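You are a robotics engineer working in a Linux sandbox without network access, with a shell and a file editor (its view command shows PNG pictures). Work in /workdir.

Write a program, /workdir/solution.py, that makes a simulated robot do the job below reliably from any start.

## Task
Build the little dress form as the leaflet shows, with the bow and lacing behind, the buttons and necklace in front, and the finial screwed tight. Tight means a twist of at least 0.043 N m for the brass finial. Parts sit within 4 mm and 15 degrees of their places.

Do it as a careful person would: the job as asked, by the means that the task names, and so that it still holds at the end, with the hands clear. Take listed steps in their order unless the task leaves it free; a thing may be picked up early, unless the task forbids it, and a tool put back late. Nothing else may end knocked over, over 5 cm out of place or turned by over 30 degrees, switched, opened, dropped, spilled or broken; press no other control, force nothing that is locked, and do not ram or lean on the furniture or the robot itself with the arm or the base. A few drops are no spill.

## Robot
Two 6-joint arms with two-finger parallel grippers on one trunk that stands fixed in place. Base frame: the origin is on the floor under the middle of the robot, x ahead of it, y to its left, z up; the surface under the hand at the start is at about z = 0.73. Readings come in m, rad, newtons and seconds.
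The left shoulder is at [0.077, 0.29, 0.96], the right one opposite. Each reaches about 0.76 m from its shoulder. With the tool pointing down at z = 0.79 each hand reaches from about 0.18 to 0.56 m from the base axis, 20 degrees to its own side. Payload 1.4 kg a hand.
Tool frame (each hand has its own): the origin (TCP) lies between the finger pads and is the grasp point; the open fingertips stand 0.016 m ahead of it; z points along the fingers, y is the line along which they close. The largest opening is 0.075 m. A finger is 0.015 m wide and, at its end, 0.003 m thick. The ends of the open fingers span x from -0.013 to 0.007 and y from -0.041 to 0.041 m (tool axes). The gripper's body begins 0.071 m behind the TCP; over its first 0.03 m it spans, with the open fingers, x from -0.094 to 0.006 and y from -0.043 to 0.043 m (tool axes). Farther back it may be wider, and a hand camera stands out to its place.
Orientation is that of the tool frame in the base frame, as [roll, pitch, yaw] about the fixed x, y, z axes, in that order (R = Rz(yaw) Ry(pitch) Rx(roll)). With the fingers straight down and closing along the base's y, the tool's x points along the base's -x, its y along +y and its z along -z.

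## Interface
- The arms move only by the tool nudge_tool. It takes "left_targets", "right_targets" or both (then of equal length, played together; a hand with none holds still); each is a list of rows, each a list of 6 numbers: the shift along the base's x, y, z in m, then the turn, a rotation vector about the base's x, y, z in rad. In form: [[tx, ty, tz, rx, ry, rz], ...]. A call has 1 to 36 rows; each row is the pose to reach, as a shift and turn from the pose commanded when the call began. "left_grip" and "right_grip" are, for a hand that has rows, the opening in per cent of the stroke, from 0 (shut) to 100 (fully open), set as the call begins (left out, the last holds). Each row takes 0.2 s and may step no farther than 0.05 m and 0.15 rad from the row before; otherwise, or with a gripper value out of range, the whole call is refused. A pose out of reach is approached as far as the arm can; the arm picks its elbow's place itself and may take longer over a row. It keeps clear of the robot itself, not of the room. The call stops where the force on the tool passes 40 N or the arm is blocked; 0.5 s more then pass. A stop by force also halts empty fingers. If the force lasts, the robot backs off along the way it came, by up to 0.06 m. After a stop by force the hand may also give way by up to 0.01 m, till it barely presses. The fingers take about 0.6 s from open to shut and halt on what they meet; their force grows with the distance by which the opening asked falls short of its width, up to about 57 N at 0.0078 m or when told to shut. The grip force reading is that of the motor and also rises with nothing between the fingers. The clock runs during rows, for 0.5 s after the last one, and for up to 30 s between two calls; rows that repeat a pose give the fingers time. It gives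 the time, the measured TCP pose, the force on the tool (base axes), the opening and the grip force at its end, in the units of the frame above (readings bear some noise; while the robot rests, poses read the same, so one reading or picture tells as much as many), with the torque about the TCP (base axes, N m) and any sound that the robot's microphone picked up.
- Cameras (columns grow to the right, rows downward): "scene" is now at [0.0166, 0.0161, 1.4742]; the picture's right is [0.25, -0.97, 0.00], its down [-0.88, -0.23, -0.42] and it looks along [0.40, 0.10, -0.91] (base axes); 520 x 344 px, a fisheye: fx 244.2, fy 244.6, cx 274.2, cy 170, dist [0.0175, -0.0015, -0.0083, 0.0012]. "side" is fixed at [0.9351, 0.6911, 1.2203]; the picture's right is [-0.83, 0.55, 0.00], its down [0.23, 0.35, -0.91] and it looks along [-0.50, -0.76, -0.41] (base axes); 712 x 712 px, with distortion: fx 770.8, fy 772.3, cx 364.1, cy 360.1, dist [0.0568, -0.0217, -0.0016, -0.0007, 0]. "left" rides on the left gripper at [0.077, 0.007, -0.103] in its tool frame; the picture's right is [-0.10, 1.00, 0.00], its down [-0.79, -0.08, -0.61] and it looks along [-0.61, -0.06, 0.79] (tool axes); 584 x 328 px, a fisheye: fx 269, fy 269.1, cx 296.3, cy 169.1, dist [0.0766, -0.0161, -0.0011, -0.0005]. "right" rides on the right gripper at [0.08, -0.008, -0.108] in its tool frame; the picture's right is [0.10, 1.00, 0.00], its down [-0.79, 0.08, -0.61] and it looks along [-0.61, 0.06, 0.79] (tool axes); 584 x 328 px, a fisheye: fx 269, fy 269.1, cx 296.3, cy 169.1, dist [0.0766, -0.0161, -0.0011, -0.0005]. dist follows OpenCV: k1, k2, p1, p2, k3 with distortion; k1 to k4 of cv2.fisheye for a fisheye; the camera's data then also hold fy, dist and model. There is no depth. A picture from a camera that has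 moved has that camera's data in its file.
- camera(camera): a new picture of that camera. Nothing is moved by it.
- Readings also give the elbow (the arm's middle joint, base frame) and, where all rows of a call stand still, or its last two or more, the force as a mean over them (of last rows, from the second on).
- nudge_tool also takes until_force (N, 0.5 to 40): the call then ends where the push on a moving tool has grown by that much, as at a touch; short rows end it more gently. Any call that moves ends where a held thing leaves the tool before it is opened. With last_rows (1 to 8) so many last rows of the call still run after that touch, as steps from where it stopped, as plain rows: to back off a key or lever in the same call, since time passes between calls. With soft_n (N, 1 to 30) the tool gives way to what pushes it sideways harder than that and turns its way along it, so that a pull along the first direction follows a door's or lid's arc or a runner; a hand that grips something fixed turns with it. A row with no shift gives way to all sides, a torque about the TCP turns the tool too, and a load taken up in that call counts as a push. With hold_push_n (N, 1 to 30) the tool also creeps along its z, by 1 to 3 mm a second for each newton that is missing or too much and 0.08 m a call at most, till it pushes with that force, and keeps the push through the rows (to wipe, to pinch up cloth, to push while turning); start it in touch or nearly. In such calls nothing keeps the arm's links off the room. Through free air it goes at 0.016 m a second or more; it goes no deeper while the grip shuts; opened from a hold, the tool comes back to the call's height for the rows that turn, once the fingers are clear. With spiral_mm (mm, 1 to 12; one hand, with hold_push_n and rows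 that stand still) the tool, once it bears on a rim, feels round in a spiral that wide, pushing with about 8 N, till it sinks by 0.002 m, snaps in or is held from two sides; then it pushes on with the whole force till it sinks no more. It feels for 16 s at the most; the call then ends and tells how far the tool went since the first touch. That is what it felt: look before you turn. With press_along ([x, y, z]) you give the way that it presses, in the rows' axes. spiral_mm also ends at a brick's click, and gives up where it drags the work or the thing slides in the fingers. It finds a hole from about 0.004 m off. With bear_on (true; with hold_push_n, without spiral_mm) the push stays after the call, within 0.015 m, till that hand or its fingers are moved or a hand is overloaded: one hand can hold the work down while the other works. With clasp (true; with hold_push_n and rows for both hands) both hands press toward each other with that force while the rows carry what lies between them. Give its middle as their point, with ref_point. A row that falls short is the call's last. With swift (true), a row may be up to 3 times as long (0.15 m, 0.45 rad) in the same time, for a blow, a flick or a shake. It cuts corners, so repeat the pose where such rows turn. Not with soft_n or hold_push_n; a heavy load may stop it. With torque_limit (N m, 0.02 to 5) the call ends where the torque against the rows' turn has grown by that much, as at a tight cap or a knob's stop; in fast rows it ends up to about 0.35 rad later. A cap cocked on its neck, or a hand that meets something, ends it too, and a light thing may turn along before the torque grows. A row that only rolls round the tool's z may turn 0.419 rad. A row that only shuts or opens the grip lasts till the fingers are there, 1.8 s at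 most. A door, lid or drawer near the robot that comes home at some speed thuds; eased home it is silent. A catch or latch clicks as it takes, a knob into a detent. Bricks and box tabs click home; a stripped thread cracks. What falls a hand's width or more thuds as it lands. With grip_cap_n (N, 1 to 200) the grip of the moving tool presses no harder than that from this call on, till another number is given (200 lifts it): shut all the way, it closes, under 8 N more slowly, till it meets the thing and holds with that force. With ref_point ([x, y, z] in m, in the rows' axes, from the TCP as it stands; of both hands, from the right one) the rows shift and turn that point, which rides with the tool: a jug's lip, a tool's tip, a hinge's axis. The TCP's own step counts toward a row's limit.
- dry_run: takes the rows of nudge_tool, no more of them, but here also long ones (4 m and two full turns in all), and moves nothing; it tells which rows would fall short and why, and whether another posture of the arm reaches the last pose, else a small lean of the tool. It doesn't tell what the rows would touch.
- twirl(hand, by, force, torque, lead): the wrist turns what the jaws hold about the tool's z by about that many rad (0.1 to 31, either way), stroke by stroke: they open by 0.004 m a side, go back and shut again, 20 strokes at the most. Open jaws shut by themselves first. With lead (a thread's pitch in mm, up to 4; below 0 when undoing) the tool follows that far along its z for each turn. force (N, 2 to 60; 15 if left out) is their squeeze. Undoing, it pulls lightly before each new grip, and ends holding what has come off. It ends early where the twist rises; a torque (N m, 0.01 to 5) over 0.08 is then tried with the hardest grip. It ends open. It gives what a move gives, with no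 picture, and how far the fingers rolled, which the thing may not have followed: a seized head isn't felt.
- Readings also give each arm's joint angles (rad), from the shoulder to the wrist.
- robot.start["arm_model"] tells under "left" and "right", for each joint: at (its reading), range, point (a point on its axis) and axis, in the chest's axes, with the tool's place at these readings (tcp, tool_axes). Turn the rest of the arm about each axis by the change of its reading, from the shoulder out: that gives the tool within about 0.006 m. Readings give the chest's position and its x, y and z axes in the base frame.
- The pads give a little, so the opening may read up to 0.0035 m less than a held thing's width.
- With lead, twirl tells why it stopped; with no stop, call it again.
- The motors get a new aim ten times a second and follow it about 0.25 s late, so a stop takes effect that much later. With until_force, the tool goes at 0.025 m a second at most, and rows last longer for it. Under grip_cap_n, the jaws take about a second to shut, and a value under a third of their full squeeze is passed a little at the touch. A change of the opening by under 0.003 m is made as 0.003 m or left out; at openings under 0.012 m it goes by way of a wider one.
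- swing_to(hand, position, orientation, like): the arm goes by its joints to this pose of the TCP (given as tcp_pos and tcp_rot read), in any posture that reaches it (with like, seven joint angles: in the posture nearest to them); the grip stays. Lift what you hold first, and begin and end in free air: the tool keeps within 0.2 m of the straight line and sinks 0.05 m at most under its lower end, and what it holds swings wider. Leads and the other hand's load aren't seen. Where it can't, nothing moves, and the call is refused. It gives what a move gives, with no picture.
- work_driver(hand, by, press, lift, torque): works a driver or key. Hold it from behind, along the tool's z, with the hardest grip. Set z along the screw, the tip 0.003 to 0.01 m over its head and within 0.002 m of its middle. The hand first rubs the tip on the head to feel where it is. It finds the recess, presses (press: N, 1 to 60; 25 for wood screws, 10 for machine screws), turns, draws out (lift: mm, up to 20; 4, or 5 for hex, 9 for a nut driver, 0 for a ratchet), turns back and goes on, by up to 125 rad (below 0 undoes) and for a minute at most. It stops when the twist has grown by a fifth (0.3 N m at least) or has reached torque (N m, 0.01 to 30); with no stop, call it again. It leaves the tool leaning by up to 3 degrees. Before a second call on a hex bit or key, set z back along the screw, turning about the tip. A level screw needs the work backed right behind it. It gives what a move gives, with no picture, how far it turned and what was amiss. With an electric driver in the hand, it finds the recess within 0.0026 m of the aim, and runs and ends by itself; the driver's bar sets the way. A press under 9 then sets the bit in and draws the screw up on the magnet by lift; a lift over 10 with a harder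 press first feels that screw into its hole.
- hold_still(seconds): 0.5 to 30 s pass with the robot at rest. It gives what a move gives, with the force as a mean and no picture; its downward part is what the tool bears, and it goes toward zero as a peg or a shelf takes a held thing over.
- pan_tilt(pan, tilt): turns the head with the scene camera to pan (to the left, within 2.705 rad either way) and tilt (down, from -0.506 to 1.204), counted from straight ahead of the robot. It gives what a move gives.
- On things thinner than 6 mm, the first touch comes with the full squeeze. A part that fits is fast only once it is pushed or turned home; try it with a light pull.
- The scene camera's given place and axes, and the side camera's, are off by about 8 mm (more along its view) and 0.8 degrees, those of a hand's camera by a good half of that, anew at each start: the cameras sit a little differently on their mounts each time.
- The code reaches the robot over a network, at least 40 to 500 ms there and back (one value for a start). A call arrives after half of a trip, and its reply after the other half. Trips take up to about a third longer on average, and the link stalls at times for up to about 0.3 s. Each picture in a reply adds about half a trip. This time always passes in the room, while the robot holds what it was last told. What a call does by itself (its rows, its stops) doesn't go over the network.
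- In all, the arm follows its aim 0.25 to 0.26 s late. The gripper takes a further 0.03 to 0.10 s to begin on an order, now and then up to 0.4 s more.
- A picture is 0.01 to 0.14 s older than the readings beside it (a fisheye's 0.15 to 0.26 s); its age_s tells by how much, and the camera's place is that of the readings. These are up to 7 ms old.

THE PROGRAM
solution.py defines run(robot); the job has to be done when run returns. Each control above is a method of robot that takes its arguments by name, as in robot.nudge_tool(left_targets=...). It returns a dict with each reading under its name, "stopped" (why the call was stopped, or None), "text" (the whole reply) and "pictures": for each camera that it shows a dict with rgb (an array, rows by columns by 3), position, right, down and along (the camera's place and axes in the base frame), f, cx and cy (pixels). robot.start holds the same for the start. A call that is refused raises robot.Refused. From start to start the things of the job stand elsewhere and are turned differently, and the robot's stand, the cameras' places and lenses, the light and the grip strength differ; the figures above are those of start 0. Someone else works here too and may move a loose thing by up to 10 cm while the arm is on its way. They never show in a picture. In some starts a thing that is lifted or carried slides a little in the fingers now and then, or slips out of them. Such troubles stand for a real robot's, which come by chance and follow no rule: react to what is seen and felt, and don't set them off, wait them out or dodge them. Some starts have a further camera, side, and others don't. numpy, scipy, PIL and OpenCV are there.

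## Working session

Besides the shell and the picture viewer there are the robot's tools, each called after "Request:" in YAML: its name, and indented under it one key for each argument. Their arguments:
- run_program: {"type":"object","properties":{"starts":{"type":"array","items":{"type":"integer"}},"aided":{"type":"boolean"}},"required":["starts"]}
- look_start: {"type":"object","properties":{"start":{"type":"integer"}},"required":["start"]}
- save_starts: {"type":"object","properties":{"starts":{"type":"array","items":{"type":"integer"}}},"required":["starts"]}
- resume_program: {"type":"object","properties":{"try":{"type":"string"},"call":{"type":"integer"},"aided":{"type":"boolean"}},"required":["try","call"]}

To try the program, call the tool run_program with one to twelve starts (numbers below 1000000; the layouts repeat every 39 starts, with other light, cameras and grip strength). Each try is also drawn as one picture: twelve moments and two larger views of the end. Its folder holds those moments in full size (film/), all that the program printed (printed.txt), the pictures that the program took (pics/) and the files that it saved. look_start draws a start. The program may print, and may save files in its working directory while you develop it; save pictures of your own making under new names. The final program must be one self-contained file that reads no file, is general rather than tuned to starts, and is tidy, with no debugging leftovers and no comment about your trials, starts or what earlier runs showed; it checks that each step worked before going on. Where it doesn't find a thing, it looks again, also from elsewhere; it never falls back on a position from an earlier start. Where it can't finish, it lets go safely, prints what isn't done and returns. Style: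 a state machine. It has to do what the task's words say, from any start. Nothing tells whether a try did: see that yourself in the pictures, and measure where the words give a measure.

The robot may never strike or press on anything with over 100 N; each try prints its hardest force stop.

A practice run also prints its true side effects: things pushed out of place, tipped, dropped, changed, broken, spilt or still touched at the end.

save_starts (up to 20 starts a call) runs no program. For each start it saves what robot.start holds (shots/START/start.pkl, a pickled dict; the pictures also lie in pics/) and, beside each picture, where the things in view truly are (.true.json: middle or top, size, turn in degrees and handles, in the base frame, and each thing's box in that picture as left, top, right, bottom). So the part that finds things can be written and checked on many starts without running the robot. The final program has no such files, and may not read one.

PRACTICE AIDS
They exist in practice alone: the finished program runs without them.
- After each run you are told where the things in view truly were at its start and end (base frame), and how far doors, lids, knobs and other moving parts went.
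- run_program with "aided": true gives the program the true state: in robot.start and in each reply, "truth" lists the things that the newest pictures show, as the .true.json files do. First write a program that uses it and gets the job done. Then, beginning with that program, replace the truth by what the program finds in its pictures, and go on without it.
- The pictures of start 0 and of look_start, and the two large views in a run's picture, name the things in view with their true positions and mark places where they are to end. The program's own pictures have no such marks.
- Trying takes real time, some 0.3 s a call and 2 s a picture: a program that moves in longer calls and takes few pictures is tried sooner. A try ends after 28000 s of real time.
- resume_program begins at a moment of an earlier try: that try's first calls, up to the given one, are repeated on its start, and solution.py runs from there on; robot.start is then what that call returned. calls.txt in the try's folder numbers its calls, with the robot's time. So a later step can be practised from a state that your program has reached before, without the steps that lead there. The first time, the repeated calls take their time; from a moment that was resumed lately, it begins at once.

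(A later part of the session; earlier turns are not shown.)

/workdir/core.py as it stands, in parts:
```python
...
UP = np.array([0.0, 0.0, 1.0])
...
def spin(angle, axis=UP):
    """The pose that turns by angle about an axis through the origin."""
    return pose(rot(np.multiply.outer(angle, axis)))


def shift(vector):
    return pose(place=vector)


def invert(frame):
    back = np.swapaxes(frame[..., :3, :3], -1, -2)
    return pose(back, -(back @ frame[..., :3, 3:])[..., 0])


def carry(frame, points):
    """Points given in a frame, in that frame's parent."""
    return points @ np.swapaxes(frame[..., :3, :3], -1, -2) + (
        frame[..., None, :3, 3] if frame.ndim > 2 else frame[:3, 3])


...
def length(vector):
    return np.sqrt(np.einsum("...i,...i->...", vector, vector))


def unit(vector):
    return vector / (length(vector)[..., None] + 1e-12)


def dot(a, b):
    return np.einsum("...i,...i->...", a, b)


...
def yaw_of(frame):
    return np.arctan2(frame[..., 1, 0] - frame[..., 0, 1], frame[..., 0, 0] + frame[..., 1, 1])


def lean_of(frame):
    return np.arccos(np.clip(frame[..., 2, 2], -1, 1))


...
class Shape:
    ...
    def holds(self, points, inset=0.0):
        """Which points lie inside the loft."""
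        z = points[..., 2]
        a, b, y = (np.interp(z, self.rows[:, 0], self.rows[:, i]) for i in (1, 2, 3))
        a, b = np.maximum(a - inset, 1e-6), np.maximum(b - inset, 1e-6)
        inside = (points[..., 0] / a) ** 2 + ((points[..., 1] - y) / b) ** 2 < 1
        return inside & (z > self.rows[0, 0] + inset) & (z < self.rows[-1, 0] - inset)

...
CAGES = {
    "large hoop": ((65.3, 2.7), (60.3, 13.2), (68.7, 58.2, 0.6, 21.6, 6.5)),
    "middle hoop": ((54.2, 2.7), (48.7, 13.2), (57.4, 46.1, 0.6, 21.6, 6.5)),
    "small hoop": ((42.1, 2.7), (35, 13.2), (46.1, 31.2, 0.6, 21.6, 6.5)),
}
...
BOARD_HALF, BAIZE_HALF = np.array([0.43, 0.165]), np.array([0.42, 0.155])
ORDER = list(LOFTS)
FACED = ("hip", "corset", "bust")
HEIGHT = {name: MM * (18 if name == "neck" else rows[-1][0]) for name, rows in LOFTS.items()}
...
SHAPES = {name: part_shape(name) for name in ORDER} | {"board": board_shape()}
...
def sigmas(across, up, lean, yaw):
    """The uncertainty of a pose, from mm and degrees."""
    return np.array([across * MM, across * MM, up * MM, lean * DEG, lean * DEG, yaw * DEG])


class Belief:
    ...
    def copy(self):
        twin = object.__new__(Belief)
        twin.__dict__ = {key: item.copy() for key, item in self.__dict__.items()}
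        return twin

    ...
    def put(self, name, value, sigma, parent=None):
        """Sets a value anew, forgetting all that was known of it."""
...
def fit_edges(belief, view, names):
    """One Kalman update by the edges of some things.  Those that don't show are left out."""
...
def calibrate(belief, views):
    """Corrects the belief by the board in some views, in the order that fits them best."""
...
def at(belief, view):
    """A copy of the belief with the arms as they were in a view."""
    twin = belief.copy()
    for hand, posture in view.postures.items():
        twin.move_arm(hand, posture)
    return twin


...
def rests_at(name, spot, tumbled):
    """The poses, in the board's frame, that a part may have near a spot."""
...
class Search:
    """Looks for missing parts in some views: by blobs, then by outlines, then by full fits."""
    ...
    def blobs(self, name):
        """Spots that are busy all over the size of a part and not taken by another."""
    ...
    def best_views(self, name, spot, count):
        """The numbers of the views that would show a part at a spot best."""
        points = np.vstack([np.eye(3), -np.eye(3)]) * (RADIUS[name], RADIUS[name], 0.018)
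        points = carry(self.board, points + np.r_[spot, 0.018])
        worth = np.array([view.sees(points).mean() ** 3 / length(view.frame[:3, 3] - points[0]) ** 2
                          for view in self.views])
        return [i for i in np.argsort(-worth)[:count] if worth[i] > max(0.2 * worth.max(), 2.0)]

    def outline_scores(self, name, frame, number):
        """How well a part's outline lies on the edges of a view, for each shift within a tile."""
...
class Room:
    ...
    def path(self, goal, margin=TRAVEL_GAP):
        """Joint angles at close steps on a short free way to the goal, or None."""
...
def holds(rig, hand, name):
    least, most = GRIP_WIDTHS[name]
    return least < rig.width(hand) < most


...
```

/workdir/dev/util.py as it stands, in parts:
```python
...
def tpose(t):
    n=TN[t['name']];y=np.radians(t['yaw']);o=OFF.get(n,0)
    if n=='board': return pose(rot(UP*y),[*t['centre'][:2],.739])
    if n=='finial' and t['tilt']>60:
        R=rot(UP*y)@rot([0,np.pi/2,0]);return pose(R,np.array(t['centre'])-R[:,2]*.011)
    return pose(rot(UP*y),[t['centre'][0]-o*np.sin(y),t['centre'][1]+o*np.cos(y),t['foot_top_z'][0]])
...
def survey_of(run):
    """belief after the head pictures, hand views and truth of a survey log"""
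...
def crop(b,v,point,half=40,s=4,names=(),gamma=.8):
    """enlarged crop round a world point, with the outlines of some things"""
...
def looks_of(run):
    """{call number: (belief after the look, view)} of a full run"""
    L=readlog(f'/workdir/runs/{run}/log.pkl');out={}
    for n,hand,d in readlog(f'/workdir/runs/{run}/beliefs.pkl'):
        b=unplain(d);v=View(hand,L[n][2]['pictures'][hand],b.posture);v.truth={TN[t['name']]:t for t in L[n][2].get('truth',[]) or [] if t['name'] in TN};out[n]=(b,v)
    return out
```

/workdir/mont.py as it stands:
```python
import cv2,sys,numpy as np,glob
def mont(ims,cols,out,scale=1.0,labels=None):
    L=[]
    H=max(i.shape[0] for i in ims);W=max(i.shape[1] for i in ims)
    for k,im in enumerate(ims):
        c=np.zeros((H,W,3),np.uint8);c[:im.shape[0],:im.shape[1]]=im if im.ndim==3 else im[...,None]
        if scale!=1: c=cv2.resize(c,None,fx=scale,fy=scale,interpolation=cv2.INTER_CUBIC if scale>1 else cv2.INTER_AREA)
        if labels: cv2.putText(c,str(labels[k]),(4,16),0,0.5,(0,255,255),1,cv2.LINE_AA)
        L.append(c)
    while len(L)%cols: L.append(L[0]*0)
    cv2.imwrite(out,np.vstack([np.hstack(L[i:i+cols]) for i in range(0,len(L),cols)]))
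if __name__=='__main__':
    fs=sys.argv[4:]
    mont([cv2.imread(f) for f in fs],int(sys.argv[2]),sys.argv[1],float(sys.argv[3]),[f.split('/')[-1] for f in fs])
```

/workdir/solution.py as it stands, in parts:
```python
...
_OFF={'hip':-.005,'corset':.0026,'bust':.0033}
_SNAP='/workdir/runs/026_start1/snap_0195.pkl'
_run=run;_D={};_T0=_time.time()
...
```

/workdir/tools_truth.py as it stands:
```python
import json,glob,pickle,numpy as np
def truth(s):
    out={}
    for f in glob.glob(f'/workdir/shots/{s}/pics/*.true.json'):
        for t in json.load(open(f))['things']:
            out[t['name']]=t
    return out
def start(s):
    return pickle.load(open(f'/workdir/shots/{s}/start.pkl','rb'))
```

```bash
cd /workdir; cat /tmp/o1 /tmp/o2 | grep -o "^02[^ ]*\|hip [^|]*\|cor [^|]*\|bus [^|]*" | paste -s -d' ' | sed 's/ 02/\n02/g'; export OMP_NUM_THREADS=1 OPENBLAS_NUM_THREADS=1; cat > /tmp/a.py <<'E'
import sys; sys.path.insert(0,'/workdir/dev')
from util import *
K=looks_of('026_start1')
def sc(b,v,n,flip):
    t=b.copy();X=t.value[n]
    if flip: X=X@(spin(np.pi) if n!='finial' else shift(HEIGHT[n]*UP)@spin(np.pi,(1,0,0)))
    t.put(n,X,sigmas(2,.3,1,4),t.parent[n]);s=fit_edges(t,v,[n])[n];return f'{s.support:.2f}/{s.closeness:.2f}'
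for n,calls in (('finial',(30,32,34)),('hip',(149,151,153,155)),('corset',(172,174,176,179)),('bust',(197,199,201,240,242,244))):
    for c in calls:
        if c in K: print(n,c,sc(*K[c],n,0),sc(*K[c],n,1))
E
python /tmp/a.py
```

```text
023_start0 hip 0.67/f0.33 0.9mm 1d  cor 0.69/f0.44 0.2mm 2d  bus 0.72/f0.51 0.5mm 0d 
023_start1 hip 0.71/f0.45 0.6mm -1d  cor 0.76/f0.48 0.8mm 0d  bus 0.75/o0.37/f0.53 0.9mm -0d 
024_start10 hip 0.66/f0.38 0.9mm 2d  cor 0.71/o0.36/f0.53 0.7mm 0d  bus 0.64/o0.34/f0.36 7.8mm -1d lean18/18 
024_start16 hip 0.65/f0.44 1.6mm 3d  cor 0.68/f0.47 1.3mm 1d  bus 0.76/o0.36/f0.43 3.4mm 0d 
024_start17 hip 0.65/f0.40 2.1mm 1d  cor 0.70/o0.30/f0.44 0.3mm 1d  bus 0.64/f0.46 1.8mm 0d 
024_start19 hip 0.65/f0.43 4.7mm 5d lean14/13  cor 0.65/o0.32/f0.51 0.3mm 1d  bus 0.74/f0.51 0.4mm 0d 
024_start23 hip 0.75/o0.35/f0.51 6.7mm -7d lean15/14  cor 0.70/o0.40/f0.48 1.3mm 1d  bus 0.77/f0.55 2.1mm -0d 
024_start27 hip 0.67/f0.43 0.5mm -1d  cor 0.70/o0.39/f0.49 0.8mm 1d  bus 0.73/f0.46 0.8mm -0d 
024_start29 hip 0.69/f0.56 6.1mm -1d lean18/17  cor 0.69/o0.35/f0.44 0.9mm 1d  bus 0.75/f0.50 0.3mm -1d 
024_start32 hip 0.57/o0.38/f0.38 0.8mm -2d  cor 0.66/o0.38/f0.43 1.1mm 2d  bus 0.71/o0.00/f0.47 0.8mm 1d 
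024_start36 hip 0.66/f0.50 6.5mm 3d lean21/21  cor 0.69/f0.41 0.3mm 1d  bus 0.76/o0.44/f0.49 0.3mm -0d 
024_start5 hip 0.65/f0.46 0.8mm 2d  cor 0.70/f0.42 0.9mm 2d  bus 0.76/f0.51 1.7mm -1d 
024_start6 hip 0.66/f0.49 0.8mm 1d  cor 0.68/f0.55 0.4mm 2d  bus 0.76/f0.49 0.9mm -0d 
024_start7 hip 0.46/o0.33/f0.34 4.6mm 179d lean0/16  cor 0.71/f0.51 1.8mm 1d  bus 0.74/o0.41/f0.59 1.2mm 0d 
finial 30 0.89/0.54 0.52/0.20
finial 32 0.83/0.51 0.52/0.21
finial 34 0.85/0.51 0.59/0.25
hip 149 0.86/0.64 0.59/0.42
hip 151 0.86/0.62 0.59/0.41
hip 153 0.81/0.56 0.57/0.35
corset 172 0.94/0.69 0.74/0.49
corset 174 0.95/0.70 0.72/0.47
corset 176 0.94/0.69 0.87/0.51
corset 179 0.97/0.70 0.85/0.46
bust 197 0.91/0.80 0.86/0.58
bust 199 0.94/0.78 0.89/0.65
bust 201 0.96/0.73 0.88/0.60
bust 240 0.94/0.70 0.79/0.51
bust 242 0.93/0.72 0.78/0.48
bust 244 0.90/0.75 0.74/0.45
```

```bash
cd /workdir; export OMP_NUM_THREADS=1 OPENBLAS_NUM_THREADS=1; cat > /tmp/a.py <<'E'
import sys; sys.path.insert(0,'/workdir/dev')
from util import *
ims=[]
for run,n in (('024_start7','hip'),('024_start19','hip'),('024_start10','bust')):
    b,V,T=survey_of(run);calibrate(b,V);S=Search(b,V)
    Bt=tpose(T['board']);c=carry(invert(Bt),np.array(T[n]['centre']));print(run,T[n],c*1000,abs(c[:2])-BOARD_HALF,T[n]['yaw']-T['board']['yaw'])
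    for spot in S.blobs(n):
        if length(spot-c[:2])<.04:
            nums=S.best_views(n,spot,3);print(spot*1000,nums)
            print([(round(lean_of(f)*57.3),round(yaw_of(f)*57.3),round(f[2,3]*1000),round(float(np.mean([S.outline_scores(n,f,k) for k in nums],0).max()),2)) for f,s in rests_at(n,spot,False)])
    ims.append(np.hstack([crop(at(b,V[i]),V[i],carry(S.board,c),40,4) for i in (S.best_views(n,c[:2],4)*4)[:4]]))
cv2.imwrite('/tmp/a.png',np.vstack(ims))
E
python /tmp/a.py
```

```text
024_start7 {'name': 'hip block', 'centre': [0.287, -0.091, 0.754], 'size': [0.058, 0.05, 0.039], 'yaw': 56.0, 'tilt': 16, 'foot_top_z': [0.728, 0.781]} [  61.52 -183.14   15.  ] [-0.37  0.02] 191.0
[  38. -188.] [np.int64(9), np.int64(3), np.int64(1)]
[(0, 0, -9, 0.63), (0, 30, -9, 0.6), (0, 60, -9, 0.52), (0, 90, -9, 0.48), (0, 120, -9, 0.52), (0, 150, -9, 0.57), (18, 0, -3, 0.56), (18, 30, -3, 0.54), (18, 60, -3, 0.5), (18, 90, -3, 0.45), (18, 120, -3, 0.49), (18, 150, -3, 0.56)]
024_start19 {'name': 'hip block', 'centre': [0.22, -0.018, 0.755], 'size': [0.058, 0.05, 0.039], 'yaw': 123.0, 'tilt': 13, 'foot_top_z': [0.728, 0.782]} [  57.28 -181.73   16.  ] [-0.37  0.02] 258.0
024_start10 {'name': 'bust block', 'centre': [0.269, 0.178, 0.757], 'size': [0.057, 0.04, 0.045], 'yaw': 80.0, 'tilt': 18, 'foot_top_z': [0.728, 0.786]} [-228. -181.   18.] [-0.2   0.02] 170.0
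[-222. -190.] [np.int64(4), np.int64(2), np.int64(0)]
[(0, 0, -9, 0.52), (0, 30, -9, 0.48), (0, 60, -9, 0.47), (0, 90, -9, 0.53), (0, 120, -9, 0.55), (0, 150, -9, 0.61), (18, 0, -3, 0.63), (18, 30, -3, 0.56), (18, 60, -3, 0.48), (18, 90, -3, 0.49), (18, 120, -3, 0.56), (18, 150, -3, 0.66)]
```

View /tmp/a.png

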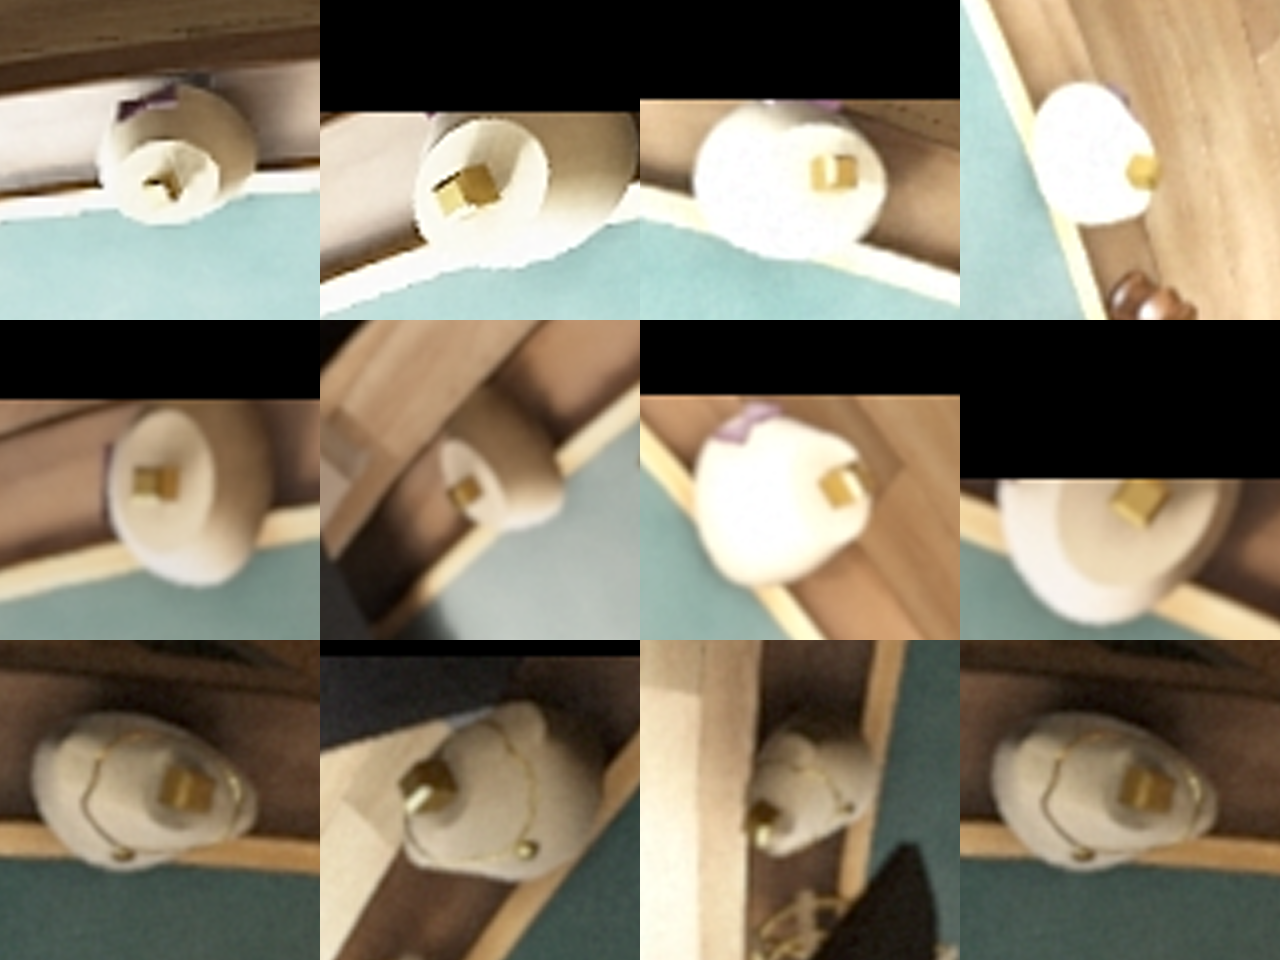

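```bash
cd /workdir; export OMP_NUM_THREADS=1 OPENBLAS_NUM_THREADS=1; cat > /tmp/a.py <<'E'
import sys; sys.path.insert(0,'/workdir/dev')
from util import *
rng=np.random.default_rng(0)
for n in ORDER[1:]:
    S=SHAPES[n];P=S.edges[:,:3]
    X=rng.uniform([-.035,-.035,0],[.035,.035,.05],(200000,3));com=X[S.holds(X)].mean(0)
    if n in CAGES: com=np.array([0,0,.010])
    D=unit(rng.normal(size=(400,3)))
    for it in range(600):
        H=(P-com)@D.T;w=np.exp((H-H.max(0))/.0001);c=(w.T@(P-com))/w.sum(0)[:,None]
        D=unit(D-(c-dot(c,D)[:,None]*D)*(2 if it<400 else .3))
    lean=np.degrees(np.arccos(-D[:,2]));az=np.degrees(np.arctan2(D[:,1],D[:,0]));h=((P-com)@D.T).max(0)
    from collections import Counter
    key=[(int(round(l/4)*4),int(round(a/30)*30) if n in FACED and 5<l<175 else 0) for l,a in zip(lean,az)]
    print(n,com*1000,[(k,round(c/4),round(h[key.index(k)]*1000)) for k,c in Counter(key).most_common(9)])
E
python /tmp/a.py
```

```text
column [-0.05 -0.07 15.6 ] [((88, 0), 87, 13), ((0, 0), 12, 16), ((180, 0), 0, 25)]
large hoop [ 0.  0. 10.] [((168, 0), 49, 23), ((0, 0), 47, 10), ((180, 0), 4, 23)]
middle hoop [ 0.  0. 10.] [((164, 0), 58, 23), ((0, 0), 40, 10), ((180, 0), 1, 23)]
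small hoop [ 0.  0. 10.] [((156, 0), 58, 22), ((0, 0), 42, 10), ((180, 0), 0, 23)]
hip [-0.04  2.42 12.46] [((124, 90), 41, 19), ((108, -90), 33, 21), ((0, 0), 24, 12), ((72, 90), 2, 26), ((132, -90), 0, 23)]
corset [-0.01 -0.26 18.26] [((88, 90), 32, 16), ((76, -90), 29, 18), ((140, 90), 15, 21), ((148, -90), 12, 23), ((0, 0), 12, 18), ((180, 0), 0, 25)]
bust [ 0.   -1.24 15.25] [((116, -90), 41, 16), ((100, 90), 23, 17), ((0, 0), 20, 15), ((108, 90), 15, 17)]
neck [-0.03  0.01  9.66] [((88, 0), 63, 11), ((136, 0), 21, 14), ((0, 0), 16, 10)]
finial [-0.04  0.06  8.83] [((92, 0), 83, 9), ((0, 0), 17, 9), ((96, 0), 0, 9)]
```

```bash
cd /workdir; ls runs | tr '\n' ' '; sed -n 88,112p src/10_geometry.py; cat dev/t_plan.py
```

```text
003_start6 004_start6 005_start1 005_start2 006_start2 007_start2 008_start2 009_start2 010_start2 011_start2 012_start2 013_start2 014_start2 015_start2 016_start2 017_start2 018_start2 019_start2 020_start2 021_start2 022_start2 023_start0 023_start1 024_start10 024_start16 024_start17 024_start19 024_start23 024_start27 024_start29 024_start32 024_start36 024_start5 024_start6 024_start7 025_start1 026_start1 027_start1     return np.array([[0, -v[2], v[1]], [v[2], 0, -v[0]], [-v[1], v[0], 0]])


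def wrap(angle, period=2 * np.pi):
    return (angle + period / 2) % period - period / 2


def yaw_of(frame):
    return np.arctan2(frame[..., 1, 0] - frame[..., 0, 1], frame[..., 0, 0] + frame[..., 1, 1])


def lean_of(frame):
    return np.arccos(np.clip(frame[..., 2, 2], -1, 1))


def grid(*axes):
    """All combinations of the given values, as one flat array for each."""
    return [a.ravel() for a in np.meshgrid(*axes, indexing="ij")]


def tool_turn(heading, tilt):
    """The tool pointing down, swung by tilt toward heading, with its camera trailing behind."""
    return spin(heading) @ spin(-tilt, (0.0, 1.0, 0.0)) @ pose(np.diag([-1.0, 1.0, -1.0]))


from util import *
import tools_truth as tt
def truth_belief(s):
    T={TN[n]:t for n,t in tt.truth(s).items() if n in TN};b=Belief()
    for h in SIDE: b.move_arm(h,Posture(PARKED[h],np.zeros(6),STROKE))
    B=tpose(T['board']) if 'board' in T else tpose(T['foot'])@shift([0,.03,0]);B[2,3]=BOARD_TOP;b.put('board',B,np.zeros(6))
    for n in ORDER:
        X=invert(B)@tpose(T[n]);t=T[n]
        if 3<t['tilt']<60:
            spot=X[:2,3];beyond=abs(spot)-BOARD_HALF;out=np.r_[np.sign(spot)*(beyond==beyond.max()),0]
            X=shift(np.r_[spot,-.003])@spin(t['tilt']*DEG,np.cross(UP,out))@pose(X[:3,:3])
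        b.put(n,X,np.zeros(6),'board')
    return b
def tilt_of(T): return np.degrees(np.arctan2(-T[2,0],-T[2,2]))
def sk(m):
    a=round(np.degrees(wrap(yaw_of(m.turn),np.pi/2)));return f'[SK{a}]' if a and m.name not in ROUND else ''
if __name__=='__main__':
  for s in map(int,sys.argv[1:]):
    b=truth_belief(s);o=[];t0=time.time();R=np.random.default_rng(0)
    for n in ORDER[:0:-1]:
        for k in range(3):
            m=direct_move(b,n)
            if m is None or m.ease<EASY_ENOUGH:
                t1=time.time();m2=staging_move(b,n,R)
                if m2 is None: o.append(f'{n[:3]} NOSTAGE({m.ease if m else 0:.2f})');break
                o.append(f'{n[:3]}>{m2.hand[0]}{tilt_of(b.place(n)@m2.turn@m2.grasp):.0f}/{tilt_of(m2.spot@m2.grasp):.0f}:{m2.ease:.2f}{sk(m2)}({time.time()-t1:.0f}s)')
                X=m2.spot
                if lean_of(X)<1: X=shift(np.r_[X[:2,3],BOARD_TOP])@spin(yaw_of(X))
                b.put(n,invert(b.place('board'))@X,np.zeros(6),'board')
    o.append('||')
    for n in ORDER[1:]:
        m=direct_move(b,n);o.append(f'{m.hand[0]}{tilt_of(m.grasp):.0f}:{m.ease:.1f}{sk(m)}' if m else n[:3]+':NONE')
    print(s,' '.join(o),f'{time.time()-t0:.0f}s')
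```

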